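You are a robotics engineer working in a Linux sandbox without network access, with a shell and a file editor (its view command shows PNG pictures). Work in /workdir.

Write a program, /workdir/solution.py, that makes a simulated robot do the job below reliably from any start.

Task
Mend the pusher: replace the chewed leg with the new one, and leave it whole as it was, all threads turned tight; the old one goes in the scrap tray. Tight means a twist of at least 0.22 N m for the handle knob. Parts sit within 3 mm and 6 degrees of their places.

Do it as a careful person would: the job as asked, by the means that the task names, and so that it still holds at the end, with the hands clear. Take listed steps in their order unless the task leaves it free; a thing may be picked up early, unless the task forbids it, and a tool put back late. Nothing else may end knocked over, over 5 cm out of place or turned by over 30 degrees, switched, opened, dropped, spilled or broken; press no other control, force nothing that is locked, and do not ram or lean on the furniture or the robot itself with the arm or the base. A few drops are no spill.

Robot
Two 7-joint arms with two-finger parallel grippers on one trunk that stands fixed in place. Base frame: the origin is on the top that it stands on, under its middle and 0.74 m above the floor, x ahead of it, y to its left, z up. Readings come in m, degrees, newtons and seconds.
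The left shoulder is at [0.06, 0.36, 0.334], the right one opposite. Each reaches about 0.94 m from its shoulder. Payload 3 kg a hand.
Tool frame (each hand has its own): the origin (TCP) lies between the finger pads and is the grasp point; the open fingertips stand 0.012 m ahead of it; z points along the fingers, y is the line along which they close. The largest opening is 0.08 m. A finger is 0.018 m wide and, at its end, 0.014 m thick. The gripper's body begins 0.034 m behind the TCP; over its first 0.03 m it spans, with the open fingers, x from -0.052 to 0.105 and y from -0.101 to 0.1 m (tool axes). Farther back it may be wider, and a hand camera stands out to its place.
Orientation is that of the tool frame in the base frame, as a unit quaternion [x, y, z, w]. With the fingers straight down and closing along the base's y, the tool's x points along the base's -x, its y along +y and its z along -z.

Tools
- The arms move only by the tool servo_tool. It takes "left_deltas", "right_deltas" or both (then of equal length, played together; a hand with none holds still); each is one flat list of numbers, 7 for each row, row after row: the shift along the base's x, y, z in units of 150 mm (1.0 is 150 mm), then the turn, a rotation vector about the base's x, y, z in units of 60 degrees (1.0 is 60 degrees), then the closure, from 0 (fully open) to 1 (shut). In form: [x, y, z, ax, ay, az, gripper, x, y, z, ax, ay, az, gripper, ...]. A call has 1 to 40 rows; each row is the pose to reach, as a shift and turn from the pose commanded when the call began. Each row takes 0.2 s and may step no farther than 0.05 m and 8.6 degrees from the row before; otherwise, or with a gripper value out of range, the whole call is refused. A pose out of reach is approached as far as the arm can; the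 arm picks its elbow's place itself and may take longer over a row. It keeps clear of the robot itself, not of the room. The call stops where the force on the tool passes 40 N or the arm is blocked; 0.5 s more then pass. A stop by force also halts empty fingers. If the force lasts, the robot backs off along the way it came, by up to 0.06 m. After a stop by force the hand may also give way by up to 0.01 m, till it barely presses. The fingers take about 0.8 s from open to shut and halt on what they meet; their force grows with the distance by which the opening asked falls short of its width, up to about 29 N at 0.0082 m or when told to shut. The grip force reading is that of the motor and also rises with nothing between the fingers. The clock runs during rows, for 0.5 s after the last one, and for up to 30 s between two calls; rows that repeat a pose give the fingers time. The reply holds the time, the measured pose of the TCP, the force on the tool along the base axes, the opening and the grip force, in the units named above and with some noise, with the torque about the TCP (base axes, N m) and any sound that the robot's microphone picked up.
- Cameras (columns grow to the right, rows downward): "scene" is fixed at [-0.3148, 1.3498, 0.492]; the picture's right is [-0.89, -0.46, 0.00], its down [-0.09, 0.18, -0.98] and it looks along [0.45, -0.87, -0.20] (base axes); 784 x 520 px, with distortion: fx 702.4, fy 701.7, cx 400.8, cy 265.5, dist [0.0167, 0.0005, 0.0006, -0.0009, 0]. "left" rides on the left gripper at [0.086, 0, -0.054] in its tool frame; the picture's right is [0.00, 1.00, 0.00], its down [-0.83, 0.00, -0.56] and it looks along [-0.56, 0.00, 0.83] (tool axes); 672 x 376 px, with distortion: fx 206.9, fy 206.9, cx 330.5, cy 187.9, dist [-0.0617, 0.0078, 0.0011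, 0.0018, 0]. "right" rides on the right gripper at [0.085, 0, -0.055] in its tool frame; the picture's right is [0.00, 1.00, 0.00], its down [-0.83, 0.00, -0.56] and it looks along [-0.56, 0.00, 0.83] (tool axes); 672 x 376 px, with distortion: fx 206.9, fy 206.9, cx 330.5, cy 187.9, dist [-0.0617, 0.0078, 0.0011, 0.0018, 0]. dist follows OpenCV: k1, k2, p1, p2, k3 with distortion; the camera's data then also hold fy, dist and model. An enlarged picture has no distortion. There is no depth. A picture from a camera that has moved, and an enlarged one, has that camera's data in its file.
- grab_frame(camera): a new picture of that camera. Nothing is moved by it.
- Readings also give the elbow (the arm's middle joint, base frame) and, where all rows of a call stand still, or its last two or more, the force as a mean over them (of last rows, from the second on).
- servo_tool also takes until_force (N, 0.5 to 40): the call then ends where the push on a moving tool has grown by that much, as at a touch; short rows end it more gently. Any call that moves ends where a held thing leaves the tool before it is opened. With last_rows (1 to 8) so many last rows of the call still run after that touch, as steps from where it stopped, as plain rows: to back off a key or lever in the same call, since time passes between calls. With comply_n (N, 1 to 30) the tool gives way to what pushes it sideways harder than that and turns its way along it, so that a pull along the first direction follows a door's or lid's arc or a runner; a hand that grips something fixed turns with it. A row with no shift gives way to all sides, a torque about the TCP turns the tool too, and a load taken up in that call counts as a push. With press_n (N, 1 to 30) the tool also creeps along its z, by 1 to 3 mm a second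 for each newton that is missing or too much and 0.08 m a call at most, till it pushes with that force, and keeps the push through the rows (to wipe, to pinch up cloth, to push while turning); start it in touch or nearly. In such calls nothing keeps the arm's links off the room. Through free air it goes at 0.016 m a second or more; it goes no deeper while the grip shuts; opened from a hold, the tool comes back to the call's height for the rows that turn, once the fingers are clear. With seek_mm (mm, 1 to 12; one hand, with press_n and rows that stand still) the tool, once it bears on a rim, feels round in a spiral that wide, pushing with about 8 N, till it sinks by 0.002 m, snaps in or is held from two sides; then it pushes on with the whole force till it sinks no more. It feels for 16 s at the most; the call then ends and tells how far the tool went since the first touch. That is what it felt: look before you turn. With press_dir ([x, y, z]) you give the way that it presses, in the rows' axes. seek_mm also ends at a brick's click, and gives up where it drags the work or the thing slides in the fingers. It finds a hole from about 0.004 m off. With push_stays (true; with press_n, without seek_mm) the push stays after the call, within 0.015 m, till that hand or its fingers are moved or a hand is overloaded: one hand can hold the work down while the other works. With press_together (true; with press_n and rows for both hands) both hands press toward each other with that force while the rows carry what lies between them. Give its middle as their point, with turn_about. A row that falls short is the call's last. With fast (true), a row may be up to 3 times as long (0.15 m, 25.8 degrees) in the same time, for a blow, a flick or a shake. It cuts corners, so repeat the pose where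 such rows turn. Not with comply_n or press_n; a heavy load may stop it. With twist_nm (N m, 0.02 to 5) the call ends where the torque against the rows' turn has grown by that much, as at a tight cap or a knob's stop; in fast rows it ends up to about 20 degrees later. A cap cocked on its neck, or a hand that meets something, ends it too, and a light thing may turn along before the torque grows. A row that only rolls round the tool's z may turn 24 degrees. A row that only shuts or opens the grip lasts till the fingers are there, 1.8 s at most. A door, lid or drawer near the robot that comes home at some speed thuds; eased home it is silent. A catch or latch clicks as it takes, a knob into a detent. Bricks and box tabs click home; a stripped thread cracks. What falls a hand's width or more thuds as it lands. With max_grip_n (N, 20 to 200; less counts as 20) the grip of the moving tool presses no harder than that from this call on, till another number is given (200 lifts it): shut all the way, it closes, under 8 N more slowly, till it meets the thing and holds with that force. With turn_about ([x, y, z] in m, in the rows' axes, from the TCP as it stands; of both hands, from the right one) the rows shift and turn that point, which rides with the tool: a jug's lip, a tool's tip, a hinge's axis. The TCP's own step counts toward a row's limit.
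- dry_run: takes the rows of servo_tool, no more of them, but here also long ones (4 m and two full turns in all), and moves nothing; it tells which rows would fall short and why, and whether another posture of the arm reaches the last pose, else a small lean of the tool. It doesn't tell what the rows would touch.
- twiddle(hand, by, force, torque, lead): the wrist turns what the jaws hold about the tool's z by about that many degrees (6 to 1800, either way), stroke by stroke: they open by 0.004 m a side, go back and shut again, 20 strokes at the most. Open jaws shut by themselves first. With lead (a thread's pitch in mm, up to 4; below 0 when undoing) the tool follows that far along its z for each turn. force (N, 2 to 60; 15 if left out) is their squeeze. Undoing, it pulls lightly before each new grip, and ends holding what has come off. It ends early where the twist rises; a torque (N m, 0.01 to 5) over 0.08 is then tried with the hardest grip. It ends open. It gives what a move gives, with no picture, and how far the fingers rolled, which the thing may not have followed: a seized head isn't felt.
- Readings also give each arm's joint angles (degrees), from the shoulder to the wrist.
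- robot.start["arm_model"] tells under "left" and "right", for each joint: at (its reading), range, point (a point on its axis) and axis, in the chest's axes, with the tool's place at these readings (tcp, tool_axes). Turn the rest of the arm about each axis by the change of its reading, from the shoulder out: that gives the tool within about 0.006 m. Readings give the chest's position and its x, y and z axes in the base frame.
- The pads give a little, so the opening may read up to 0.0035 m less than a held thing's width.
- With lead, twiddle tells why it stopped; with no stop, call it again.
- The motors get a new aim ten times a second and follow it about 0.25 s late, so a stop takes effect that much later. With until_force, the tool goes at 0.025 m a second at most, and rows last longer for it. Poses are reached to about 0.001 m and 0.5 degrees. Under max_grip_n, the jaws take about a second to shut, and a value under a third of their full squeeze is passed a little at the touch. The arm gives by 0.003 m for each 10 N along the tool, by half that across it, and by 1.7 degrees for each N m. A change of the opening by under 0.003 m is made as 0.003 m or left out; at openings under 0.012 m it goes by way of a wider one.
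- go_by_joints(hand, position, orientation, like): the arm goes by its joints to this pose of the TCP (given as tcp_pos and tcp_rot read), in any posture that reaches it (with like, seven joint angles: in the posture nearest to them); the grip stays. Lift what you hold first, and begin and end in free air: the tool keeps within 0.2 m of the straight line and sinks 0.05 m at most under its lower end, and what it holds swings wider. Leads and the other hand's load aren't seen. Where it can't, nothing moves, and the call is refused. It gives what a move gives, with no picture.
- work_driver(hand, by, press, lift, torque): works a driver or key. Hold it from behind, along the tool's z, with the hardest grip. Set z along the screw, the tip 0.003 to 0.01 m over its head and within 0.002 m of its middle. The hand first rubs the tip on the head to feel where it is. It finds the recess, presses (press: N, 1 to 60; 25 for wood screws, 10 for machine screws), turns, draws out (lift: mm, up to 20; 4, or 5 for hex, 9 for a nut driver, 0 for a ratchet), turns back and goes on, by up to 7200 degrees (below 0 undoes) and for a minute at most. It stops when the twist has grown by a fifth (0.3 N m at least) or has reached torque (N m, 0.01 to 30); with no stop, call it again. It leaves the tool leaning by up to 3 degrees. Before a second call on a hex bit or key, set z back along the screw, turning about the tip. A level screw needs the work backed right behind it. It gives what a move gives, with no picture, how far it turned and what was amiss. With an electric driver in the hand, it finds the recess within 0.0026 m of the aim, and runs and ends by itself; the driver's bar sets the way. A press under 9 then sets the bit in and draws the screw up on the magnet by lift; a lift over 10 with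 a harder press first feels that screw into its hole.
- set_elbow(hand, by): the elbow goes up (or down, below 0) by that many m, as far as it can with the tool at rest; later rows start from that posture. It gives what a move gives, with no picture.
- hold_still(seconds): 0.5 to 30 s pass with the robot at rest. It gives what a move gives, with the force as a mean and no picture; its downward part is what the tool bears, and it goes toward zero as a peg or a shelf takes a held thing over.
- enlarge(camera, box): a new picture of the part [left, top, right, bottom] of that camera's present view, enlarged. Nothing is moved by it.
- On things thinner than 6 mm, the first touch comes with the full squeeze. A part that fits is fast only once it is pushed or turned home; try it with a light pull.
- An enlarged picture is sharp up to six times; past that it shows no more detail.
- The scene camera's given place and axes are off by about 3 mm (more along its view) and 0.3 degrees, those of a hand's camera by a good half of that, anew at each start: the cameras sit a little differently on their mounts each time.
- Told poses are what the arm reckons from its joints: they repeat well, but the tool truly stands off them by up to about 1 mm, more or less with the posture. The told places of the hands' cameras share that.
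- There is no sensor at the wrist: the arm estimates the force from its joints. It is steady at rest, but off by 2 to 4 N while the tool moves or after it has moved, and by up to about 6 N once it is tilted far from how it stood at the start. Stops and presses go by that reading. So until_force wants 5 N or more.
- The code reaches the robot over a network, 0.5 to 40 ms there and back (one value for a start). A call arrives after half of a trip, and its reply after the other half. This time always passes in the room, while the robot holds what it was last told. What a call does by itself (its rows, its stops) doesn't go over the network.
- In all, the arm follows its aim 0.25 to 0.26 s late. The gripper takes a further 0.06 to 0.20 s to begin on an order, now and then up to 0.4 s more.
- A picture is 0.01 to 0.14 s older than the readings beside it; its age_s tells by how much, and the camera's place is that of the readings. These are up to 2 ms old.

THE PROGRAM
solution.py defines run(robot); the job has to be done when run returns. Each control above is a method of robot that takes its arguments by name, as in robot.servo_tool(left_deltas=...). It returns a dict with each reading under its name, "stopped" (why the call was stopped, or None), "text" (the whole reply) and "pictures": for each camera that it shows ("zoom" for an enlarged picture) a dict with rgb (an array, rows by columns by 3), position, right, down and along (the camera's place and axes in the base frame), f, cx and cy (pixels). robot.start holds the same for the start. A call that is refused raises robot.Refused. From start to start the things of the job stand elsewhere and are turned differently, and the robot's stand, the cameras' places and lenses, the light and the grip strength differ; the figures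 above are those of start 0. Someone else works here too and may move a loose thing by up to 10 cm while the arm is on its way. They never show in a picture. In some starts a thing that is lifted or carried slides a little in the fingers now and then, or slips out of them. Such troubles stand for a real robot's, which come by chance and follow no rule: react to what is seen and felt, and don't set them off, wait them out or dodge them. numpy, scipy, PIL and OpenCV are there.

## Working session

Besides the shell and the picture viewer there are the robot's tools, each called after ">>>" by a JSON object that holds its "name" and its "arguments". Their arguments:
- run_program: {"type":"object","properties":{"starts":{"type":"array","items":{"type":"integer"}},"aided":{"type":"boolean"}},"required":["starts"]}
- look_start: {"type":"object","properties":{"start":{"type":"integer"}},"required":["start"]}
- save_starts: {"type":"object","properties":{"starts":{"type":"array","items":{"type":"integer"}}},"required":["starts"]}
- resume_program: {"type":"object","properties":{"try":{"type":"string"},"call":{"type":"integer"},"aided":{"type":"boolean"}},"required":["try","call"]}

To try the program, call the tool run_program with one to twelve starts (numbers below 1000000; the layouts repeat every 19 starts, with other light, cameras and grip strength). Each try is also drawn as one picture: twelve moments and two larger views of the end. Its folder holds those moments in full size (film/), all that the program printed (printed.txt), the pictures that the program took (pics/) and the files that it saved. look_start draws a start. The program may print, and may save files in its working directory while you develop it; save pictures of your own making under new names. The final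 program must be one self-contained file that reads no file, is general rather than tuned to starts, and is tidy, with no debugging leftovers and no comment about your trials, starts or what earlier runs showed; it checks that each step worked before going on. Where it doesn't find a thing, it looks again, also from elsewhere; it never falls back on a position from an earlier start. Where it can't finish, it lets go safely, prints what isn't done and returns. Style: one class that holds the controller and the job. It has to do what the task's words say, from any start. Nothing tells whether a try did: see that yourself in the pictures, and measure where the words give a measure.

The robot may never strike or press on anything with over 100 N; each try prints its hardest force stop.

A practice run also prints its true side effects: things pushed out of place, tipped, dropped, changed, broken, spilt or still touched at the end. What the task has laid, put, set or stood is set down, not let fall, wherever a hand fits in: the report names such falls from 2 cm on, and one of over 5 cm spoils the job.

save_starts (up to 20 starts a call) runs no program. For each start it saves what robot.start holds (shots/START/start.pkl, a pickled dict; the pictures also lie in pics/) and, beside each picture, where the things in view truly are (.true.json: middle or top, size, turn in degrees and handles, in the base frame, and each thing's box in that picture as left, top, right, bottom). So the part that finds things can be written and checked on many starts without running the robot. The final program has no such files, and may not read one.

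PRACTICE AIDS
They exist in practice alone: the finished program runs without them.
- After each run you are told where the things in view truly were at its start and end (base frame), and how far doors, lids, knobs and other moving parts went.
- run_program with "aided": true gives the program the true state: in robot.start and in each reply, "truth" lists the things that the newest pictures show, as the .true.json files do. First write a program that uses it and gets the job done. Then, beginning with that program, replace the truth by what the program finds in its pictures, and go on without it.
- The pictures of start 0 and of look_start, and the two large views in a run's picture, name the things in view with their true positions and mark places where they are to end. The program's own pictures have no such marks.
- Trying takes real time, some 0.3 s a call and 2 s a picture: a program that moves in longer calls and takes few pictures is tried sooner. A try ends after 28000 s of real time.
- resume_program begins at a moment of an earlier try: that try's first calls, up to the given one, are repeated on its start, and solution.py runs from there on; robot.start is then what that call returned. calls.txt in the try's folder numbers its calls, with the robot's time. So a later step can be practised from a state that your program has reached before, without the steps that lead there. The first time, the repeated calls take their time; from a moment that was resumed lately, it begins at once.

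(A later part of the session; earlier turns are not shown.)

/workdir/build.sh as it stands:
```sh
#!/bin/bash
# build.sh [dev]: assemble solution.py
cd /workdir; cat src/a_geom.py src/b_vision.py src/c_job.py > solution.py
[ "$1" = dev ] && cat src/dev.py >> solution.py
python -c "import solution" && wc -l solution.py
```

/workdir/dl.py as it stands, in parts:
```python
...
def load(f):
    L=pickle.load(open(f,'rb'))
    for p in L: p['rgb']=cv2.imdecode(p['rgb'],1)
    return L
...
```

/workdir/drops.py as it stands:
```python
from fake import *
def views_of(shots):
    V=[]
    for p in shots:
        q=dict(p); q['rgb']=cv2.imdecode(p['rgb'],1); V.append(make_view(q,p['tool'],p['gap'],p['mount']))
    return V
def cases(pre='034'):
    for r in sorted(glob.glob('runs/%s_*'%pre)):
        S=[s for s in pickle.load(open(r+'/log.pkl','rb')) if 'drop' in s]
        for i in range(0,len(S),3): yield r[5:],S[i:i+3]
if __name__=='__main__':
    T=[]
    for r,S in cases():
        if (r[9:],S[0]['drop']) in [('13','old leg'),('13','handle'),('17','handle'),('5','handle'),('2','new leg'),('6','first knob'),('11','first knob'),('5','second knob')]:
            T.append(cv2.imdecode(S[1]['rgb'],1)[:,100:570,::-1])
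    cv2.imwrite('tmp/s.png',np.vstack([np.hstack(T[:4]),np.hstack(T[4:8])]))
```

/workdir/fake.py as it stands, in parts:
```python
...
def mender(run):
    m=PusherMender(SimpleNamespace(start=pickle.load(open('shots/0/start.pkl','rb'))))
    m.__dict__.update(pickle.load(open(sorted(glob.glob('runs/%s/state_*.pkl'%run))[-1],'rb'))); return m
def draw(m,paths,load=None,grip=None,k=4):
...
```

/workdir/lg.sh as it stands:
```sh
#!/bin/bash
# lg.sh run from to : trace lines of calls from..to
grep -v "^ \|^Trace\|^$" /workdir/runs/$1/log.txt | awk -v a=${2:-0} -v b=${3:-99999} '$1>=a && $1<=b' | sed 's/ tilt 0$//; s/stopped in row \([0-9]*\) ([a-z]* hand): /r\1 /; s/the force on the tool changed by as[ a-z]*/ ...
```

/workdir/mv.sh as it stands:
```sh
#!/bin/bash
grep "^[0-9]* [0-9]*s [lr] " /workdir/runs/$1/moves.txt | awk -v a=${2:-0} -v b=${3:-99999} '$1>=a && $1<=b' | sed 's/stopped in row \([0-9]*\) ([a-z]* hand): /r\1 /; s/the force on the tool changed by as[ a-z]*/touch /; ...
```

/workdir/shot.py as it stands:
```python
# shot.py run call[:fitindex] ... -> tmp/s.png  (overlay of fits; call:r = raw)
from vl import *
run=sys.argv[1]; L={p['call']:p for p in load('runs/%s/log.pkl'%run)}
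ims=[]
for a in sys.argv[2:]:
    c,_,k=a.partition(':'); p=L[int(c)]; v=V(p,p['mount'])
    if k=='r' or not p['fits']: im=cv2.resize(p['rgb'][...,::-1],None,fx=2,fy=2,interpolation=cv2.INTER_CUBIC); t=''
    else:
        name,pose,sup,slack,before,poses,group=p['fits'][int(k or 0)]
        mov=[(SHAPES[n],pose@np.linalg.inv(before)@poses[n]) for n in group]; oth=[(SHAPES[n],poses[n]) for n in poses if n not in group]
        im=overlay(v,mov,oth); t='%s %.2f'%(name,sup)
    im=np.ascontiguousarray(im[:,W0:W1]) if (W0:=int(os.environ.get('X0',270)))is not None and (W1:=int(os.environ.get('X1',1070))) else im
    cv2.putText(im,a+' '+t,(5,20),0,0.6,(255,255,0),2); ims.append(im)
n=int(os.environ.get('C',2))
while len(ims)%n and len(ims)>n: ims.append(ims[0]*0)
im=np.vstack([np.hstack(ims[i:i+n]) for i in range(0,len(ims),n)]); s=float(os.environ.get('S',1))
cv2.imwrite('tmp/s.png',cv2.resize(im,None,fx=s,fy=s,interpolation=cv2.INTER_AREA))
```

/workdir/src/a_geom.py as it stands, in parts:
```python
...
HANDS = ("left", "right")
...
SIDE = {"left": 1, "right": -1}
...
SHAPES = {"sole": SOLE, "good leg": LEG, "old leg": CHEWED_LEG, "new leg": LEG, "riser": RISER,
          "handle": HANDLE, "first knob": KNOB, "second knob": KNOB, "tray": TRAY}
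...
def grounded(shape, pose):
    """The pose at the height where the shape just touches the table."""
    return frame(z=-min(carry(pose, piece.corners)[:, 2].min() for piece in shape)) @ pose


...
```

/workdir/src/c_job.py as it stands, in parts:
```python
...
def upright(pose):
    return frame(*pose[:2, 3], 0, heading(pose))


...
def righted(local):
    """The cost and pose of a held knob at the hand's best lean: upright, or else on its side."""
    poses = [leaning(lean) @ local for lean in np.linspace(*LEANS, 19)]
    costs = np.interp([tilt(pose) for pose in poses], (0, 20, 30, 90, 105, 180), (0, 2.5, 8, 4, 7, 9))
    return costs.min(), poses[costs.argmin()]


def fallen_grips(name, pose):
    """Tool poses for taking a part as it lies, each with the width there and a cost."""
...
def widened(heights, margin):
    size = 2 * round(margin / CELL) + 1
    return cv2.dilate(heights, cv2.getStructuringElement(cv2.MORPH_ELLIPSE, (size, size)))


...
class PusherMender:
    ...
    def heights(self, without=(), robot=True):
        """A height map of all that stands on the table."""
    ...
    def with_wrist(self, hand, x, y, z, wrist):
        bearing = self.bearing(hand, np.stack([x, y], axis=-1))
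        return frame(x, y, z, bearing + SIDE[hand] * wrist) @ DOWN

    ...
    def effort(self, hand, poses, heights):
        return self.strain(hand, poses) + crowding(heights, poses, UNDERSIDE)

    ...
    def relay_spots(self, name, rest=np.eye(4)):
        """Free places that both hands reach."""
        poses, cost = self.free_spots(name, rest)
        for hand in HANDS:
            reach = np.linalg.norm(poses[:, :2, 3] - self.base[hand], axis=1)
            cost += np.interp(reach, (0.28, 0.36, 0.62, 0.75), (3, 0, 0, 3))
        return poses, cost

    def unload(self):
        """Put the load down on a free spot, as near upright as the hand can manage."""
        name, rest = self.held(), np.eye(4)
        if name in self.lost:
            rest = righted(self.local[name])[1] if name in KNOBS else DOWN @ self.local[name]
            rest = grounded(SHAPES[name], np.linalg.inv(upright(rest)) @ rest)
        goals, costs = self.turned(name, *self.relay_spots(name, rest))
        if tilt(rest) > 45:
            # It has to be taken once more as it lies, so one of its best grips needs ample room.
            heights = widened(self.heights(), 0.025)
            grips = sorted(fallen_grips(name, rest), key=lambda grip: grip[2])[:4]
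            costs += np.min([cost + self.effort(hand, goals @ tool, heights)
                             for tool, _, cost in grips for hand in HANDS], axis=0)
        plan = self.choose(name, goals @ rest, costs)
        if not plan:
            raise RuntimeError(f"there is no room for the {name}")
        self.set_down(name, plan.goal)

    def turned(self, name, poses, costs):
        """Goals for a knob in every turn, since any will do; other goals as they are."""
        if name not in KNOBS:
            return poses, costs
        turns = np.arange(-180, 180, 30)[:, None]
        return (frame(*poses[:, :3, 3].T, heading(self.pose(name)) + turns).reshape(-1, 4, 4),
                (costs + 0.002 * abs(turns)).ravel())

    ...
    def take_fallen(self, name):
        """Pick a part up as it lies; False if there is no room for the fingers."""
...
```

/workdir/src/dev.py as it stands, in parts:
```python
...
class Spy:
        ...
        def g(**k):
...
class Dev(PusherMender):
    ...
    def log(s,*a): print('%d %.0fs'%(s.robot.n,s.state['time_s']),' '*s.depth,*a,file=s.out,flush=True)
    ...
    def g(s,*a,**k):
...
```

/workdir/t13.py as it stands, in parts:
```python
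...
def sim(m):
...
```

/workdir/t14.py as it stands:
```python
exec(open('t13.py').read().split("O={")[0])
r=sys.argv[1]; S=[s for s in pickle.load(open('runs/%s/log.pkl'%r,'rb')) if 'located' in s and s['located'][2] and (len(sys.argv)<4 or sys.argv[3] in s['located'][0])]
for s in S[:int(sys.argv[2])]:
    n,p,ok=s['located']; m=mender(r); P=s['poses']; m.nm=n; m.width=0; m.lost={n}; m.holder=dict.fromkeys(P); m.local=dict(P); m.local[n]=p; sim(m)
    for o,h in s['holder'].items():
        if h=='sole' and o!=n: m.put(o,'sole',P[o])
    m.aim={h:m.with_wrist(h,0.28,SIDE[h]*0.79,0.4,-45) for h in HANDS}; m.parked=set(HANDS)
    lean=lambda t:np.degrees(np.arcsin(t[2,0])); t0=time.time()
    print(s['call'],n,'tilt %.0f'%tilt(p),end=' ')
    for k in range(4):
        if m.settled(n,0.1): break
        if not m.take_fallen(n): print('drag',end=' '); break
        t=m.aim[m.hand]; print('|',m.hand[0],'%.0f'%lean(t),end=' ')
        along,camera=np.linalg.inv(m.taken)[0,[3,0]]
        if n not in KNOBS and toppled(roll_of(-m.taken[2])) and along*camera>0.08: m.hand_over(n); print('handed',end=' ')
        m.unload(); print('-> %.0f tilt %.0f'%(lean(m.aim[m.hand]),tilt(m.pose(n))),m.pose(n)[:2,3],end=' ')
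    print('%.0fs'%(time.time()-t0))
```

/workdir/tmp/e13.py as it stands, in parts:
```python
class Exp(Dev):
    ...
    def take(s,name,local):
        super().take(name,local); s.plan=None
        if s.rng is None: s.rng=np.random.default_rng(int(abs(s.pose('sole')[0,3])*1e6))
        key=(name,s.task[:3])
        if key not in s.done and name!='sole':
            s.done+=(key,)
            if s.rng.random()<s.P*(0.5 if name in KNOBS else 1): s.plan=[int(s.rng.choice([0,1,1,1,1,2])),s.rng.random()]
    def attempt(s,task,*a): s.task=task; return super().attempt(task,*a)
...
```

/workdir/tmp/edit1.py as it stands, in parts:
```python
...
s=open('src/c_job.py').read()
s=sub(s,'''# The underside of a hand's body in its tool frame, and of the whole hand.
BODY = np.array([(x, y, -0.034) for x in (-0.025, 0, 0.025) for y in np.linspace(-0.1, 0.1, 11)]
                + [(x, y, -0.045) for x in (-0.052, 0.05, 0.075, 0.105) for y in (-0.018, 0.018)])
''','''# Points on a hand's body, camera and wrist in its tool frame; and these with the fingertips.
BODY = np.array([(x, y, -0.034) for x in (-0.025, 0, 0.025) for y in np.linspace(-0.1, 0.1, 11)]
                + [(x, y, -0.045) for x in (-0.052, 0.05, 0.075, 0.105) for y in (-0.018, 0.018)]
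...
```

```bash
cd /workdir; cat > t21.py <<'EOF'
exec(open('t13.py').read().split("O={")[0])
r=sys.argv[1]; s=[s for s in pickle.load(open('runs/%s/log.pkl'%r,'rb')) if 'located' in s and s['call']==int(sys.argv[2])][0]
n,p,ok=s['located']; m=mender(r); P=s['poses']; m.nm=n; m.width=0; m.lost={n}; m.holder=dict.fromkeys(P); m.local=dict(P); m.local[n]=p; sim(m)
m.aim={h:m.with_wrist(h,0.28,SIDE[h]*0.79,0.4,-45) for h in HANDS}; m.parked=set(HANDS)
m.take_fallen(n)
rest=righted(m.local[n])[1]; rest=grounded(SHAPES[n], np.linalg.inv(upright(rest)) @ rest)
goals,costs=m.turned(n,*m.relay_spots(n,rest))
grips=sorted(fallen_grips(n,rest),key=lambda g:g[2])[:4]; print([(round(g[2],2),round(np.degrees(np.arcsin(g[0][2,0]))),round(g[0][2,3],4)) for g in grips])
for w in (0,0.01,0.025):
    h=widened(m.heights(),w); c=np.min([cost+m.effort(hand,goals@tool,h) for tool,_,cost in grips for hand in HANDS],axis=0)
    i=np.argsort(c+costs)[:4]; print(w,[(goals[k,:2,3].round(2).tolist(),round(c[k],1),round(costs[k],1)) for k in i])
cv2.imwrite('tmp/s.png',draw(m,[]))
EOF
python t21.py 036_start16 310
```

```text
[(np.float64(0.48), -35, np.float64(0.0157)), (np.float64(0.68), 55, np.float64(0.0157)), (np.float64(1.95), -20, np.float64(0.0157)), (np.float64(2.15), 40, np.float64(0.0157))]
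0 [([0.22, -0.04], np.float64(0.8), np.float64(1.0)), ([0.26, 0.02], np.float64(1.8), np.float64(0.4)), ([0.26, 0.04], np.float64(1.8), np.float64(0.5)), ([0.26, 0.06], np.float64(1.9), np.float64(0.6))]
0.01 [([0.22, -0.04], np.float64(0.9), np.float64(1.0)), ([0.26, 0.06], np.float64(1.9), np.float64(0.6)), ([0.26, 0.04], np.float64(2.1), np.float64(0.5)), ([0.24, -0.04], np.float64(2.4), np.float64(0.5))]
0.025 [([0.26, 0.02], np.float64(3.1), np.float64(0.5)), ([0.28, 0.02], np.float64(2.6), np.float64(1.0)), ([0.28, 0.0], np.float64(2.7), np.float64(1.0)), ([0.26, 0.0], np.float64(3.2), np.float64(0.5))]
```

View /workdir/tmp/s.png

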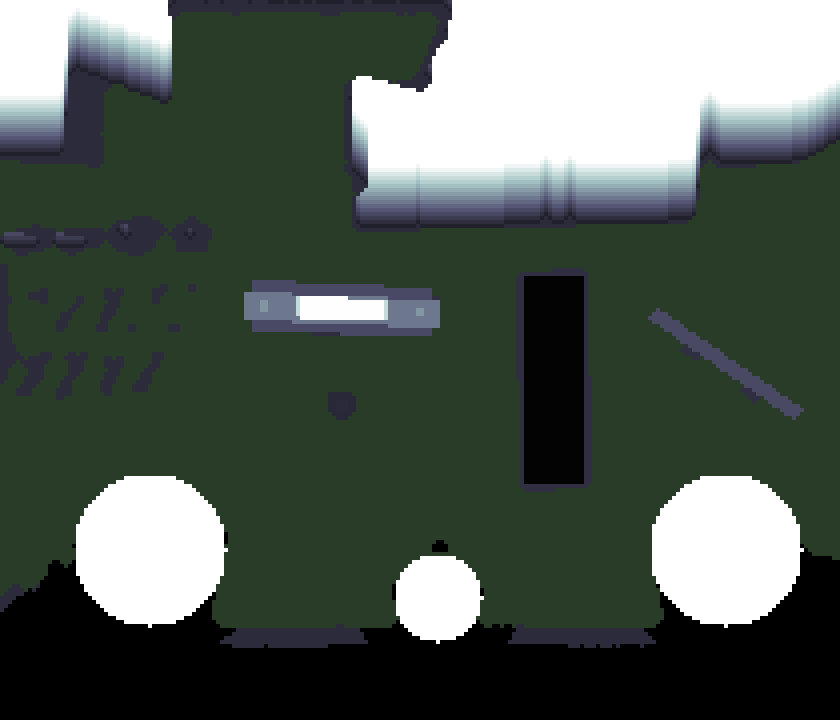

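```bash
cd /workdir; sed -i 's/(0, 20, 30, 90, 105, 180), (0, 2.5, 8, 4, 7, 9))/(0, 20, 30, 90, 105, 180), (0, 3, 13, 8, 12, 14))/; s/heights = widened(self.heights(), 0.025)/heights = widened(self.heights(), 0.015)/' src/c_job.py; ./build.sh dev; sed -i 's/m.settled(n,0.1)/m.settled(n,10 if k else 0.1) or k and tilt(m.pose(n))<22/' t14.py; timeout 560 python t14.py 036_start16 11 knob 2>&1 | tail -12; cat tmp/e13.py >> solution.py
```

```text
1809 solution.py
261 second knob tilt 62 drag 0s
287 second knob tilt 87 | l 10 -> 10 tilt 87 [0.26 0.02] | r -20 -> 55 tilt 12 [ 0.24 -0.04] 8s
310 second knob tilt 94 | l 25 -> 30 tilt 89 [ 0.22 -0.04] | r 55 -> -35 tilt 1 [0.28 0.  ] 8s
333 second knob tilt 88 | l 10 -> 10 tilt 88 [ 0.2  -0.06] | r -35 -> 55 tilt 2 [ 0.26 -0.04] 8s
356 second knob tilt 91 | l 25 -> 30 tilt 86 [0.26 0.  ] | r -20 -> 55 tilt 11 [ 0.22 -0.04] 6s
378 second knob tilt 178 | r -35 -> 55 tilt 91 [ 0.22 -0.04] | l 40 -> -35 tilt 16 [ 0.22 -0.04] 7s
403 second knob tilt 179 | r 40 -> -35 tilt 105 [ 0.26 -0.02] | r -35 -> 55 tilt 15 [0.26 0.  ] 7s
426 second knob tilt 179 | l 55 -> -35 tilt 90 [ 0.24 -0.02] | r -20 -> 55 tilt 15 [ 0.24 -0.04] 8s
445 second knob tilt 178 | r -35 -> 55 tilt 90 [ 0.2  -0.04] | l -20 -> 55 tilt 15 [0.26 0.02] 6s
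470 second knob tilt 64 | r 25 -> -35 tilt 4 [ 0.24 -0.04] 3s
490 second knob tilt 88 | r -35 -> 55 tilt 2 [ 0.24 -0.04] 2s
```

```bash
cd /workdir; sed -i 's/P=0.6/P=0.45/; s/s.P\*(0.5 if name in KNOBS else 1)/s.P/' tmp/e13.py; ./build.sh dev; cat tmp/e13.py >> solution.py
```

```text
1809 solution.py
```

>>> {"name": "run_program", "arguments": {"starts": [5,16,20,23,34,28,33,37], "aided": true}}

```text
start 5: the program ran to its end; ended at 1010 s after 708 calls; force stops 0; side effects: none; picture: runs/038_start5/film.png
truly, at the start (base frame, m): pusher sole middle [0.317, 0.103, 0.039], turned -161.0 degrees; leg middle [0.171, -0.181, 0.022], turned -176.0 degrees; riser middle [0.317, 0.103, 0.041], turned -161.0 degrees; pusher handle middle [0.317, 0.103, 0.092], turned -161.0 degrees; handle knob middle [0.409, 0.135, 0.076], turned -161.0 degrees; handle knob middle [0.224, 0.071, 0.076], turned -161.0 degrees; chewed leg middle [0.311, 0.12, 0.022], turned -161.0 degrees; scrap top [0.455, -0.17, 0.004], turned -90.0 degrees; clamp knob middle [0.45, 0.402, 0.013], turned -70.0 degrees; pusher leaflet middle [0.614, 0.093, 0.133], turned -89.0 degrees; clamp knob middle [0.45, 0.477, 0.013], turned -90.0 degrees; spacer middle [0.445, 0.545, 0.014], turned -90.0 degrees; feather middle [0.358, 0.418, 0.008], turned -90.0 degrees; scrap tray middle [0.455, -0.17, 0.015], turned -90.0 degrees; spacer middle [0.445, 0.605, 0.014], turned -90.0 degrees
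truly, at the end (base frame, m): pusher sole middle [0.318, 0.104, 0.039], turned -158.0 degrees; leg middle [0.311, 0.121, 0.022], turned -158.0 degrees; leg middle [0.324, 0.088, 0.022], turned 22.0 degrees; riser middle [0.317, 0.104, 0.041], turned -158.0 degrees; pusher handle middle [0.317, 0.105, 0.092], turned -158.0 degrees; handle knob middle [0.409, 0.142, 0.076], turned 60.0 degrees; handle knob middle [0.227, 0.066, 0.076], turned -87.0 degrees; chewed leg middle [0.457, -0.17, 0.026], turned -90.0 degrees; scrap top [0.455, -0.17, 0.004], turned -90.0 degrees
Trying to take the riser off: the riser slipped out of the fingers
Trying to fit the new leg: the new leg does not go in
The pusher is mended.

start 16: the program ran to its end; ended at 1715 s after 1021 calls; force stops 0; side effects: none; picture: runs/038_start16/film.png
truly, at the start (base frame, m): pusher sole middle [0.361, 0.12, 0.039], turned -96.0 degrees; leg middle [0.288, -0.356, 0.022], turned 55.0 degrees; leg middle [0.378, 0.118, 0.022], turned 84.0 degrees; riser middle [0.361, 0.12, 0.041], turned -96.0 degrees; pusher handle middle [0.361, 0.12, 0.092], turned -96.0 degrees; handle knob middle [0.37, 0.216, 0.076], turned -96.0 degrees; handle knob middle [0.351, 0.021, 0.076], turned -96.0 degrees; chewed leg middle [0.343, 0.122, 0.022], turned -96.0 degrees; pusher leaflet middle [0.559, -0.104, 0.133], turned -89.0 degrees; clamp knob middle [0.45, 0.377, 0.013], turned -90.0 degrees; spacer middle [0.445, 0.445, 0.014], turned -90.0 degrees; clamp knob middle [0.45, 0.302, 0.013], turned -70.0 degrees; spacer middle [0.445, 0.505, 0.014], turned -90.0 degrees; feather middle [0.359, 0.366, 0.008], turned -93.0 degrees; feather middle [0.358, 0.411, 0.008], turned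 -89.0 degrees; feather middle [0.358, 0.318, 0.008], turned -90.0 degrees
truly, at the end (base frame, m): pusher sole middle [0.361, 0.121, 0.039], turned -86.0 degrees; leg middle [0.343, 0.12, 0.022], turned -87.0 degrees; leg middle [0.379, 0.122, 0.022], turned 93.0 degrees; riser middle [0.361, 0.121, 0.041], turned -86.0 degrees; pusher handle middle [0.361, 0.12, 0.092], turned -86.0 degrees; handle knob middle [0.356, 0.219, 0.076], turned 0.0 degrees; handle knob middle [0.367, 0.024, 0.076], turned 100.0 degrees; chewed leg middle [0.271, -0.143, 0.026], turned 180.0 degrees; scrap top [0.271, -0.144, 0.004], turned 0.0 degrees
Trying to take the second knob off: the second knob slipped out of the fingers
Trying to put the old leg in the scrap tray: the old leg slipped out of the fingers
Trying to put the old leg in the scrap tray: the left hand was stopped: None
Trying to put the old leg in the scrap tray: the fingers landed on the old leg
Trying to fit the riser: the riser slipped out of the fingers
Trying to fit the handle: the handle slipped out of the fingers
Trying to fit the second knob: the second knob slipped out of the fingers
The pusher is mended.

start 20: the program ran to its end; ended at 2384 s after 1263 calls; force stops 0; side effects: none; picture: runs/038_start20/film.png
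truly, at the start (base frame, m): pusher sole middle [0.229, 0.21, 0.039], turned -91.0 degrees; leg middle [0.013, -0.114, 0.022], turned 10.0 degrees; leg middle [0.246, 0.21, 0.022], turned 89.0 degrees; riser middle [0.229, 0.21, 0.041], turned -91.0 degrees; pusher handle middle [0.229, 0.21, 0.092], turned -91.0 degrees; handle knob middle [0.231, 0.307, 0.076], turned -91.0 degrees; handle knob middle [0.226, 0.111, 0.076], turned -91.0 degrees; chewed leg middle [0.211, 0.21, 0.022], turned -91.0 degrees; pusher leaflet middle [0.51, 0.03, 0.133], turned -90.0 degrees; clamp knob middle [0.35, 0.527, 0.013], turned -90.0 degrees; clamp knob middle [0.35, 0.452, 0.013], turned -70.0 degrees; spacer middle [0.345, 0.595, 0.014], turned -90.0 degrees; feather middle [0.259, 0.516, 0.008], turned -93.0 degrees; feather middle [0.258, 0.468, 0.008], turned -90.0 degrees; feather middle [0.258, 0.561, 0.008], turned -89.0 degrees; spacer middle [0.345, 0.655, 0.014], turned -90.0 degrees
truly, at the end (base frame, m): pusher sole middle [0.267, 0.129, 0.039], turned -118.0 degrees; leg middle [0.252, 0.137, 0.022], turned -117.0 degrees; leg middle [0.283, 0.121, 0.022], turned 62.0 degrees; riser middle [0.268, 0.129, 0.041], turned -118.0 degrees; pusher handle middle [0.404, -0.103, 0.037], turned -96.0 degrees; handle knob middle [0.351, 0.078, 0.013], turned 156.0 degrees; handle knob middle [0.3, 0.021, 0.013], turned 166.0 degrees; chewed leg middle [0.315, -0.176, 0.026], turned 82.0 degrees; scrap top [0.312, -0.176, 0.004], turned -97.0 degrees; feather board leaflet middle [0.543, 0.82, 0.133], turned -90.0 degrees
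Trying to take the first knob off: the first knob slipped out of the fingers
Trying to take the second knob off: the second knob slipped out of the fingers
Trying to take the handle off: the handle slipped out of the fingers
Trying to fit the new leg: the new leg slipped out of the fingers
Trying to fit the handle: the handle slipped out of the fingers
Trying to fit the handle: the handle can't be stood up
Trying to fit the handle: the handle can't be stood up
Trying to fit the handle: the handle can't be stood up
Trying to fit the handle: the handle can't be stood up
Trying to fit the handle: the handle can't be stood up
Trying to fit the handle: the handle can't be stood up
Trying to fit the handle: the handle can't be stood up
Not done: fit the handle, fit the second knob, fit the first knob, put the pusher back in its place

start 23: the program ran to its end; ended at 1393 s after 871 calls; force stops 0; side effects: none; picture: runs/038_start23/film.png
truly, at the start (base frame, m): pusher sole middle [0.25, 0.14, 0.039], turned -39.0 degrees; leg middle [0.264, -0.063, 0.022], turned -166.0 degrees; leg middle [0.261, 0.154, 0.022], turned 141.0 degrees; riser middle [0.25, 0.14, 0.041], turned -39.0 degrees; pusher handle middle [0.25, 0.14, 0.092], turned -39.0 degrees; handle knob middle [0.174, 0.201, 0.076], turned -39.0 degrees; handle knob middle [0.327, 0.079, 0.076], turned -39.0 degrees; chewed leg middle [0.239, 0.127, 0.022], turned -39.0 degrees; scrap top [0.455, -0.17, 0.004], turned -90.0 degrees; pusher leaflet middle [0.617, 0.0, 0.133], turned -91.0 degrees; clamp knob middle [0.45, 0.402, 0.013], turned -70.0 degrees; clamp knob middle [0.45, 0.477, 0.013], turned -90.0 degrees; spacer middle [0.445, 0.545, 0.014], turned -90.0 degrees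; feather middle [0.358, 0.418, 0.008], turned -90.0 degrees; feather middle [0.359, 0.466, 0.008], turned -93.0 degrees; feather middle [0.358, 0.511, 0.008], turned -89.0 degrees
truly, at the end (base frame, m): pusher sole middle [0.251, 0.141, 0.039], turned -39.0 degrees; leg middle [0.24, 0.127, 0.022], turned -39.0 degrees; leg middle [0.262, 0.154, 0.022], turned 141.0 degrees; riser middle [0.252, 0.14, 0.041], turned -39.0 degrees; pusher handle middle [0.251, 0.14, 0.092], turned -39.0 degrees; handle knob middle [0.175, 0.202, 0.076], turned -87.0 degrees; handle knob middle [0.326, 0.078, 0.076], turned -178.0 degrees; chewed leg middle [0.452, -0.169, 0.026], turned -91.0 degrees; scrap top [0.459, -0.17, 0.004], turned -91.0 degrees; feather middle [0.276, 0.607, 0.008], turned -93.0 degrees; feather middle [0.358, 0.605, 0.008], turned -88.0 degrees
Trying to take the first knob off: the first knob slipped out of the fingers
Trying to take the riser off: the riser slipped out of the fingers
Trying to put the old leg in the scrap tray: the old leg slipped out of the fingers
Trying to fit the handle: the handle slipped out of the fingers
Trying to fit the handle: the right hand was stopped: None
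The pusher is mended.

start 34: the program ran to its end; ended at 1261 s after 811 calls; force stops 0; side effects: none; picture: runs/038_start34/film.png
truly, at the start (base frame, m): pusher sole middle [0.215, 0.207, 0.039], turned -84.0 degrees; leg middle [0.386, 0.063, 0.022], turned 9.0 degrees; leg middle [0.233, 0.209, 0.022], turned 96.0 degrees; riser middle [0.215, 0.207, 0.041], turned -84.0 degrees; pusher handle middle [0.215, 0.207, 0.092], turned -84.0 degrees; handle knob middle [0.205, 0.303, 0.076], turned -84.0 degrees; handle knob middle [0.226, 0.108, 0.076], turned -84.0 degrees; chewed leg middle [0.198, 0.205, 0.022], turned -84.0 degrees; scrap top [0.435, -0.189, 0.004], turned -85.0 degrees; pusher leaflet middle [0.624, 0.043, 0.133], turned -88.0 degrees; feather middle [0.358, 0.511, 0.008], turned -89.0 degrees; clamp knob middle [0.45, 0.477, 0.013], turned -90.0 degrees; spacer middle [0.445, 0.545, 0.014], turned -90.0 degrees; feather middle [0.359, 0.466, 0.008], turned -93.0 degrees; feather middle [0.359, 0.559, 0.008], turned -92.0 degrees; feather middle [0.358, 0.418, 0.008], turned -90.0 degrees
truly, at the end (base frame, m): pusher sole middle [0.215, 0.206, 0.039], turned -84.0 degrees; leg middle [0.198, 0.204, 0.022], turned -84.0 degrees; leg middle [0.233, 0.208, 0.022], turned 96.0 degrees; riser middle [0.216, 0.206, 0.041], turned -84.0 degrees; pusher handle middle [0.215, 0.206, 0.092], turned -84.0 degrees; handle knob middle [0.205, 0.303, 0.076], turned -115.0 degrees; handle knob middle [0.226, 0.109, 0.076], turned 104.0 degrees; chewed leg middle [0.438, -0.188, 0.026], turned -85.0 degrees; scrap top [0.436, -0.189, 0.004], turned -86.0 degrees; feather middle [0.276, 0.607, 0.008], turned -93.0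 degrees; feather middle [0.358, 0.605, 0.008], turned -88.0 degrees
Trying to take the first knob off: the first knob slipped out of the fingers
Trying to fit the new leg: the new leg slipped out of the fingers
Trying to fit the riser: the riser slipped out of the fingers
Trying to fit the second knob: the fingers missed the second knob
The pusher is mended.

start 28: the program ran to its end; ended at 1146 s after 683 calls; force stops 0; side effects: none; picture: runs/038_start28/film.png
truly, at the start (base frame, m): pusher sole middle [0.13, -0.163, 0.039], turned -68.0 degrees; leg middle [0.274, -0.21, 0.022], turned 101.0 degrees; leg middle [0.147, -0.157, 0.022], turned 112.0 degrees; riser middle [0.13, -0.163, 0.041], turned -68.0 degrees; pusher handle middle [0.13, -0.163, 0.092], turned -68.0 degrees; handle knob middle [0.093, -0.073, 0.076], turned -68.0 degrees; chewed leg middle [0.114, -0.17, 0.022], turned -68.0 degrees; scrap top [0.282, 0.029, 0.004], turned 172.0 degrees; pusher leaflet middle [0.534, 0.1, 0.133], turned -90.0 degrees; scrap tray middle [0.282, 0.029, 0.015], turned 172.0 degrees
truly, at the end (base frame, m): pusher sole middle [0.407, -0.165, 0.039], turned 102.0 degrees; leg middle [0.387, -0.343, 0.022], turned 46.0 degrees; leg middle [0.389, -0.168, 0.022], turned -79.0 degrees; riser middle [0.407, -0.166, 0.041], turned 102.0 degrees; pusher handle middle [0.407, -0.165, 0.092], turned 102.0 degrees; handle knob middle [0.46, -0.2, 0.013], turned -62.0 degrees; handle knob middle [0.388, -0.069, 0.084], turned -5.0 degrees; chewed leg middle [0.424, -0.161, 0.022], turned 101.0 degrees; scrap top [0.282, 0.029, 0.004], turned 172.0 degrees; feather board leaflet middle [0.543, 0.82, 0.133], turned -90.0 degrees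; spacer middle [0.345, 0.655, 0.014], turned -90.0 degrees; feather middle [0.258, 0.655, 0.008], turned -88.0 degrees; feather middle [0.176, 0.657, 0.008], turned -93.0 degrees; feather middle [0.259, 0.609, 0.008], turned -92.0 degrees; spacer middle [0.345, 0.595, 0.014], turned -90.0 degrees; feather middle [0.175, 0.609, 0.008], turned -90.0 degrees
Trying to take the second knob off: the second knob slipped out of the fingers
Trying to take the second knob off: the sole is out of sight
Trying to take the second knob off: the sole is nowhere to be seen
Trying to take the second knob off: the sole is nowhere to be seen
Trying to take the second knob off: the sole is nowhere to be seen
Trying to take the second knob off: the sole is nowhere to be seen
Trying to take the second knob off: the sole is nowhere to be seen
Trying to take the second knob off: the sole is nowhere to be seen
Not done: take the second knob off, take the handle off, take the riser off, put the old leg in the scrap tray, fit the new leg, fit the riser, fit the handle, fit the second knob, fit the first knob, put the pusher back in its place

start 33: the program ran to its end; ended at 2382 s after 1380 calls; force stops 1, the hardest at 40 N; side effects: none; picture: runs/038_start33/film.png
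truly, at the start (base frame, m): pusher sole middle [0.291, 0.143, 0.039], turned -45.0 degrees; leg middle [0.122, -0.165, 0.022], turned -75.0 degrees; leg middle [0.304, 0.156, 0.022], turned 135.0 degrees; riser middle [0.291, 0.143, 0.041], turned -45.0 degrees; pusher handle middle [0.291, 0.143, 0.092], turned -45.0 degrees; handle knob middle [0.222, 0.211, 0.076], turned -45.0 degrees; handle knob middle [0.362, 0.074, 0.076], turned -45.0 degrees; chewed leg middle [0.279, 0.13, 0.022], turned -45.0 degrees; scrap top [0.405, -0.12, 0.004], turned -90.0 degrees; pusher leaflet middle [0.577, 0.134, 0.133], turned -90.0 degrees; scrap tray middle [0.405, -0.12, 0.015], turned -90.0 degrees; clamp knob middle [0.4, 0.452, 0.013], turned -70.0 degrees; clamp knob middle [0.4, 0.527, 0.013], turned -90.0 degrees; spacer middle [0.395, 0.595, 0.014], turned -90.0 degrees; feather middle [0.308, 0.468, 0.008], turned -90.0 degrees; feather middle [0.309, 0.516, 0.008], turned -93.0 degrees
truly, at the end (base frame, m): pusher sole middle [0.292, 0.142, 0.039], turned -45.0 degrees; leg middle [0.28, 0.129, 0.022], turned -45.0 degrees; leg middle [0.305, 0.154, 0.022], turned 135.0 degrees; riser middle [0.292, 0.142, 0.041], turned -45.0 degrees; pusher handle middle [0.292, 0.142, 0.092], turned -45.0 degrees; handle knob middle [0.222, 0.21, 0.076], turned -160.0 degrees; handle knob middle [0.361, 0.073, 0.076], turned 170.0 degrees; chewed leg middle [0.407, -0.119, 0.026], turned -90.0 degrees; scrap top [0.405, -0.12, 0.004], turned -90.0 degrees; feather middle [0.308, 0.655, 0.008], turned -88.0 degrees; feather middle [0.226, 0.657, 0.008], turned -93.0 degrees; spacer middle [0.395, 0.655, 0.014], turned -90.0 degrees; feather middle [0.309, 0.609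, 0.008], turned -92.0 degrees; feather middle [0.225, 0.609, 0.008], turned -90.0 degrees; feather board leaflet middle [0.593, 0.82, 0.133], turned -90.0 degrees; spacer middle [0.395, 0.595, 0.014], turned -90.0 degrees
Trying to take the handle off: the handle slipped out of the fingers
Trying to take the riser off: the riser slipped out of the fingers
Trying to take the riser off: the fingers landed on the riser
Trying to fit the new leg: the new leg slipped out of the fingers
Trying to fit the new leg: the new leg can't be stood up
Trying to fit the new leg: the right hand was stopped: None
Trying to fit the new leg: the right hand was stopped: None
Trying to fit the new leg: the right hand was stopped: None
Trying to fit the new leg: the right hand was stopped: stopped in row 1 (right hand): the force on the tool passed its limit at 40 N (the readings are from after the stop); the commanded pose is now the measured one
Trying to fit the new leg: the new leg is out of sight
Trying to fit the riser: the riser slipped out of the fingers
The pusher is mended.

start 37: the program ran to its end; ended at 1803 s after 1094 calls; force stops 2, the hardest at 40 N; side effects: none; picture: runs/038_start37/film.png
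truly, at the start (base frame, m): pusher sole middle [0.244, 0.13, 0.039], turned -55.0 degrees; leg middle [0.14, -0.144, 0.022], turned 78.0 degrees; leg middle [0.258, 0.141, 0.022], turned 125.0 degrees; riser middle [0.244, 0.13, 0.041], turned -55.0 degrees; pusher handle middle [0.244, 0.13, 0.092], turned -55.0 degrees; handle knob middle [0.187, 0.209, 0.076], turned -55.0 degrees; handle knob middle [0.301, 0.05, 0.076], turned -55.0 degrees; chewed leg middle [0.229, 0.12, 0.022], turned -55.0 degrees; scrap top [0.405, -0.12, 0.004], turned -90.0 degrees; pusher leaflet middle [0.584, 0.1, 0.133], turned -90.0 degrees; scrap tray middle [0.405, -0.12, 0.015], turned -90.0 degrees; clamp knob middle [0.4, 0.452, 0.013], turned -70.0 degrees; feather middle [0.308, 0.468, 0.008], turned -90.0 degrees; clamp knob middle [0.4, 0.527, 0.013], turned -90.0 degrees; feather middle [0.309, 0.516, 0.008], turned -93.0 degrees; feather middle [0.225, 0.467, 0.008], turned -88.0 degrees
truly, at the end (base frame, m): pusher sole middle [0.244, 0.129, 0.039], turned -55.0 degrees; leg middle [0.23, 0.119, 0.022], turned -55.0 degrees; leg middle [0.259, 0.139, 0.022], turned 125.0 degrees; riser middle [0.244, 0.129, 0.041], turned -55.0 degrees; pusher handle middle [0.245, 0.129, 0.092], turned -55.0 degrees; handle knob middle [0.188, 0.209, 0.076], turned -99.0 degrees; handle knob middle [0.3, 0.049, 0.076], turned 159.0 degrees; chewed leg middle [0.404, -0.121, 0.026], turned 90.0 degrees; scrap top [0.405, -0.12, 0.004], turned -90.0 degrees; feather middle [0.308, 0.655, 0.008], turned -88.0 degrees; feather middle [0.226, 0.657, 0.008], turned -93.0 degrees; spacer middle [0.395, 0.655, 0.014], turned -90.0 degrees; feather middle [0.309, 0.609, 0.008],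 turned -92.0 degrees; feather middle [0.225, 0.609, 0.008], turned -90.0 degrees; feather board leaflet middle [0.593, 0.82, 0.133], turned -90.0 degrees; spacer middle [0.395, 0.595, 0.014], turned -90.0 degrees
Trying to take the handle off: the handle slipped out of the fingers
Trying to put the old leg in the scrap tray: the old leg slipped out of the fingers
Trying to put the old leg in the scrap tray: the left hand was stopped: None
Trying to put the old leg in the scrap tray: the right hand was stopped: None
Trying to fit the new leg: the new leg slipped out of the fingers
Trying to fit the new leg: the fingers landed on the new leg
Trying to fit the new leg: the fingers missed the new leg
Trying to fit the handle: the handle has shifted in the fingers
Trying to fit the first knob: the first knob slipped out of the fingers
The pusher is mended.
```

```bash
cd /workdir; grep -n "SETBACK\|DROP" runs/038_start5/log.txt | cut -c1-120; a=$(grep "> assemble new leg" runs/038_start5/log.txt | head -1 | cut -d' ' -f1); W=140 ./lg.sh 038_start5 $a $((a+62)) | sed 's/  */ /g; s/ q \[.*//'
```

```text
190:283 449s    DROP riser z 35
191:284 450s   SETBACK the riser slipped out of the fingers
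269:393 572s   SETBACK the new leg does not go in
332 516s fit old leg/tray n1 sup 0.80 d -0.2 0.1 0.2 | 0.0 -0.0 0.2 err -0.4 -0.8 -0.3 0.2
332 516s > assemble new leg r
336 522s < choose new leg sole left cost 6.1 goal [0.307 0.124] -157
336 522s > pick new leg l
339 529s fit new leg/None n2 sup 0.90 d -2.2 -0.7 4.0 | 0.0 0.0 -0.7 err -1.0 -0.5 -0.6 -0.4
342 533s < close_in new leg None gap 0.0125 32.1 z 0.0434
344 534s fit new leg/left n1 sup 0.77 d 0.0 0.4 0.3 | 0.0 -0.1 0.0 err -1.3 0.2 0.2 0.0 tilt 1
345 534s < choose new leg sole left cost 2.0 goal [0.307 0.124] -157
345 534s > insert new leg l
348 539s fit new leg/left n1 sup 0.76 d 0.0 0.0 -0.1 | -0.0 0.2 0.0 err -1.0 0.7 -0.3 0.2
348 539s fit sole/None n1 sup 0.68 d -1.5 0.1 0.3 | -0.0 0.0 -0.3 err -1.1 -0.3 -0.1 0.2
350 540s stop: r4 touch [0.3288 0.1326 0.0714] F [1.3, 0.5, 2.4] Tz 0.08
350 541s < lower 0.0281 gap 0.0125 32.1 z 0.0714
354 543s fit new leg/left n1 sup 0.77 d -0.1 0.2 -0.0 | -0.0 -0.0 0.0 err -1.3 -0.0 -0.0 0.2 tilt 1
354 543s fit sole/None n1 sup 0.63 d -0.1 0.3 -0.3 | -0.0 -0.0 -0.1 err -1.3 -0.0 -0.4 0.1
356 544s stop: r4 touch [0.3302 0.1329 0.0714] F [1.0, 1.7, 3.3] Tz 0.13
356 545s < lower 0.0281 gap 0.0125 31.7 z 0.0714
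360 547s fit new leg/left n1 sup 0.78 d -0.1 -0.3 -0.1 | 0.0 0.1 0.1 err -1.5 0.5 0.1 -0.2
360 547s fit sole/None n1 sup 0.67 d 0.1 -0.1 0.3 | 0.0 0.0 0.2 err -1.2 -0.2 -0.1 0.3
362 547s stop: r7 touch [0.329 0.1346 0.0608] F [-1.1, 1.7, 0.7] Tz 0.01
362 549s < lower 0.0174 gap 0.0125 32.1 z 0.0608
366 551s fit new leg/left n1 sup 0.78 d -0.1 -0.2 -0.1 | 0.0 -0.0 0.0 err -1.1 0.1 -0.2 0.2
366 551s fit sole/None n1 sup 0.73 d 0.1 -0.9 0.4 | 0.0 0.0 -0.2 err -1.6 0.2 0.3 0.1
368 552s stop: r4 touch [0.3279 0.1331 0.0713] F [-0.3, 0.6, 1.7] Tz -0.08
368 554s < lower 0.0278 gap 0.0125 32.1 z 0.0713
372 555s fit new leg/left n1 sup 0.78 d 0.1 0.5 0.1 | -0.0 0.0 -0.0 err -1.4 0.5 0.1 0.2
372 555s fit sole/None n1 sup 0.74 d -0.3 0.2 -0.1 | -0.0 -0.0 -0.1 err -1.8 0.4 0.1 0.1
374 556s stop: r6 touch [0.3291 0.1346 0.0623] F [-1.1, 0.3, -0.1] Tz 0.16
374 558s < lower 0.0188 gap 0.0125 32.2 z 0.0623
378 560s fit new leg/left n1 sup 0.76 d -0.2 -0.2 0.3 | 0.0 0.0 -0.0 err -1.4 0.9 0.0 -0.3 tilt 1
378 560s fit sole/None n1 sup 0.65 d 0.0 0.1 -0.3 | -0.0 -0.0 -0.1 err -1.8 0.5 -0.1 -0.1
380 561s stop: r4 touch [0.3305 0.133 0.0714] F [-1.1, 0.4, 1.5] Tz 0.12
380 562s < lower 0.0282 gap 0.0125 32.1 z 0.0714
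384 564s fit new leg/left n1 sup 0.85 d 0.2 0.2 -0.2 | -0.0 -0.1 0.0 err -1.5 0.7 0.2 0.2
384 564s fit sole/None n1 sup 0.64 d -0.1 -0.2 0.1 | -0.0 0.0 0.0 err -1.9 0.3 -0.1 -0.1
386 565s stop: r7 touch [0.3274 0.1342 0.0628] F [0.6, -0.4, 1.8] Tz 0.19
386 567s < lower 0.0194 gap 0.0125 31.7 z 0.0628
390 569s fit new leg/left n1 sup 0.78 d -0.1 -0.2 -0.3 | 0.0 -0.1 -0.0 err -1.7 0.7 -0.3 -0.3
390 569s fit sole/None n1 sup 0.70 d -0.0 -0.2 0.1 | 0.0 -0.0 -0.0 err -2.0 0.2 0.0 -0.1
392 570s stop: r6 touch [0.3301 0.1356 0.0631] F [0.2, 0.7, 2.4] Tz 0.24
392 571s < lower 0.0194 gap 0.0125 31.9 z 0.0631
393 572s SETBACK the new leg does not go in
393 572s > recover l
```

```bash
cd /workdir; W=140 ./lg.sh 038_start5 393 440 | sed 's/  */ /g; s/ q \[.*//' | head -32; W=175 ./mv.sh 038_start5 346 364; python shot.py 038_start5 348:0 348:1 360:r 366:r
```

```text
393 572s SETBACK the new leg does not go in
393 572s > recover l
395 574s > assemble new leg l
396 574s < choose new leg sole left cost 2.0 goal [0.309 0.125] -157
396 574s > insert new leg l
399 576s fit new leg/left n1 sup 0.76 d 0.4 0.1 0.3 | -0.0 -0.1 -0.0 err -1.5 1.0 0.1 0.3
399 576s fit sole/None n1 sup 0.68 d 0.6 0.3 -0.1 | 0.0 0.0 -0.0 err -1.4 0.5 -0.1 -0.1
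401 577s stop: r4 touch [0.329 0.134 0.0715] F [-0.3, 0.1, -0.5] Tz 0.03
401 578s < lower 0.0281 gap 0.0125 32.1 z 0.0715
405 580s fit new leg/left n1 sup 0.76 d -0.2 -0.1 -0.0 | 0.0 0.2 -0.0 err -0.9 0.2 -0.3 0.1
405 580s fit sole/None n1 sup 0.63 d -0.1 -0.3 0.0 | 0.0 0.0 0.1 err -1.5 0.2 -0.1 -0.0
408 583s stop: r6 touch [0.3294 0.1337 0.0435] F [-1.8, -0.3, 1.4] Tz 0.1
408 585s < lower 0.0001 gap 0.0125 31.8 z 0.0435
411 587s fit sole/None n1 sup 0.78 d -0.5 0.5 -0.4 | 0.0 0.0 -0.1 err -2.0 0.7 -0.5 -0.1
411 587s fit new leg/sole n1 sup 0.95 d -0.4 0.0 1.5 | 0.0 0.6 0.0 err -1.5 0.3 1.0 -0.0
411 587s > assemble riser l
415 594s < choose riser sole right cost 2.0 goal [0.318 0.104] -157
415 594s > pick riser r
418 600s fit riser/None n1 sup 0.96 d -0.4 -0.8 -0.2 | -0.0 -0.0 0.2 err 1.0 -0.6 -0.2 0.4
421 603s < close_in riser None gap 0.0299 32.5 z 0.0293
423 604s fit riser/right n1 sup 0.92 d -0.5 -0.1 -0.5 | 0.0 0.1 -0.0 err 0.5 -0.4 -0.4 -0.4
424 604s < choose riser sole right cost 0.1 goal [0.318 0.104] -157
424 604s > insert riser r
424 604s > peek sole r
427 610s fit riser/right n1 sup 0.92 d -0.0 -0.1 0.1 | 0.0 0.2 -0.1 err 0.5 -0.6 -0.3 0.2
427 610s fit sole/None n1 sup 0.84 d 1.8 0.0 -0.1 | 0.0 -0.0 -0.2 err -0.2 0.7 -0.6 -0.3
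430 612s fit riser/right n1 sup 0.92 d -0.0 -0.1 -0.1 | 0.0 -0.2 0.1 err 0.5 0.2 -0.5 -0.3 tilt 1
433 616s stop: r5 touch [0.2841 0.0905 0.0573] F [0.0, 0.6, 1.0] Tz -0.06
433 617s < lower -0.0003 gap 0.0299 31.9 z 0.0573
436 620s fit sole/None n1 sup 0.70 d 0.2 -0.4 0.3 | 0.0 0.0 0.2 err 0.0 0.2 -0.3 -0.1
436 620s fit riser/sole n1 sup 0.86 d -0.2 -0.1 -0.2 | -0.0 0.6 -0.2 err 0.9 -0.2 -0.0 -0.4
436 620s > assemble handle r
347 539s l n16 4.6s to [0.3275 0.1329 0.0823] 23.4 err [ 0.1 -0.5 -0.2] [ 0.1 -0.1 0.3] gap 0.0125 F [-1.6, 0.0, -0.3] Tz 0.04 q [ 46 3 -5 164 1 13 -117] {} 
349 540s l n1 0.8s to [0.3292 0.1335 0.0783] 23.2 err [ 0. 0.4 -0.1] [ 0.1 0.1 -0. ] gap 0.0125 F [-0.4, 0.6, 0.0] Tz 0.17 q [ 46 4 -5 164 2 12 -118] {} 
350 541s l n8 1.3s to [0.3292 0.1335 0.0493] 23.2 err [ -0.7 0.6 -22.1] [-0.1 0.2 -0. ] gap 0.0125 F [1.3, 0.5, 2.4] Tz 0.08 q [ 46 6 -5 164 2 10 -118] {'until_force': 7} r4 t
351 542s l n1 0.7s to [0.3292 0.1335 0.0783] 23.2 err [ 0.4 -0.8 0.4] [-0.1 -0.3 -0. ] gap 0.0125 F [-0.5, -1.0, -0.3] Tz 0.12 q [ 45 4 -4 164 3 12 -119] {} 
353 543s l n1 1.1s to [0.3292 0.1335 0.0823] 23.2 err [ 0.4 -0.8 0.6] [-0.1 -0.3 -0. ] gap 0.0125 F [-0.7, 1.2, 0.2] Tz 0.03 q [ 45 3 -4 164 3 13 -119] {} 
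355 544s l n1 0.9s to [0.3293 0.1334 0.0783] 23.1 err [0.5 0.1 0. ] [-0.1 -0.3 -0.1] gap 0.0125 F [-1.0, -0.7, -0.2] Tz -0.12 q [ 45 4 -4 164 3 12 -119] {} 
356 545s l n8 1.3s to [0.3293 0.1334 0.0493] 23.1 err [ 0.6 0.8 -22.1] [-0.1 -0.1 -0.2] gap 0.0125 F [1.0, 1.7, 3.3] Tz 0.13 q [ 45 6 -4 164 3 10 -119] {'until_force': 7} r4 t
357 546s l n1 0.7s to [0.3293 0.1334 0.0783] 23.1 err [-0.1 -1.1 -0.3] [ 0.2 -0. 0.3] gap 0.0125 F [0.3, -0.4, 0.2] Tz -0.05 q [ 45 4 -5 164 1 12 -118] {} 
359 547s l n1 1.1s to [0.3289 0.1343 0.0823] 23.1 err [-0.1 -0.1 0.2] [0.3 0. 0.4] gap 0.0125 F [-0.9, 1.1, 0.7] Tz 0.0 q [ 45 3 -5 164 1 13 -118] {} 
361 547s l n1 0.8s to [0.3288 0.1342 0.0784] 23.2 err [ 0.4 -0.1 -0. ] [ 0.3 -0.3 -0.1] gap 0.0125 F [-1.2, 0.1, -0.1] Tz 0.04 q [ 45 4 -4 164 3 13 -119] {} 
362 549s l n8 1.9s to [0.3288 0.1342 0.0494] 23.2 err [ 0.3 -0.3 -11.4] [-0. -0.2 0. ] gap 0.0125 F [-1.1, 1.7, 0.7] Tz 0.01 q [ 44 8 -3 164 4 9 -120] {'until_force': 7} r7 to
363 550s l n2 0.9s to [0.3288 0.1342 0.0784] 23.2 err [-0.4 -0.4 -0.9] [-0. -0.1 0.1] gap 0.0125 F [0.1, 0.0, -0.4] Tz 0.03 q [ 45 3 -4 164 2 12 -118] {} 
```

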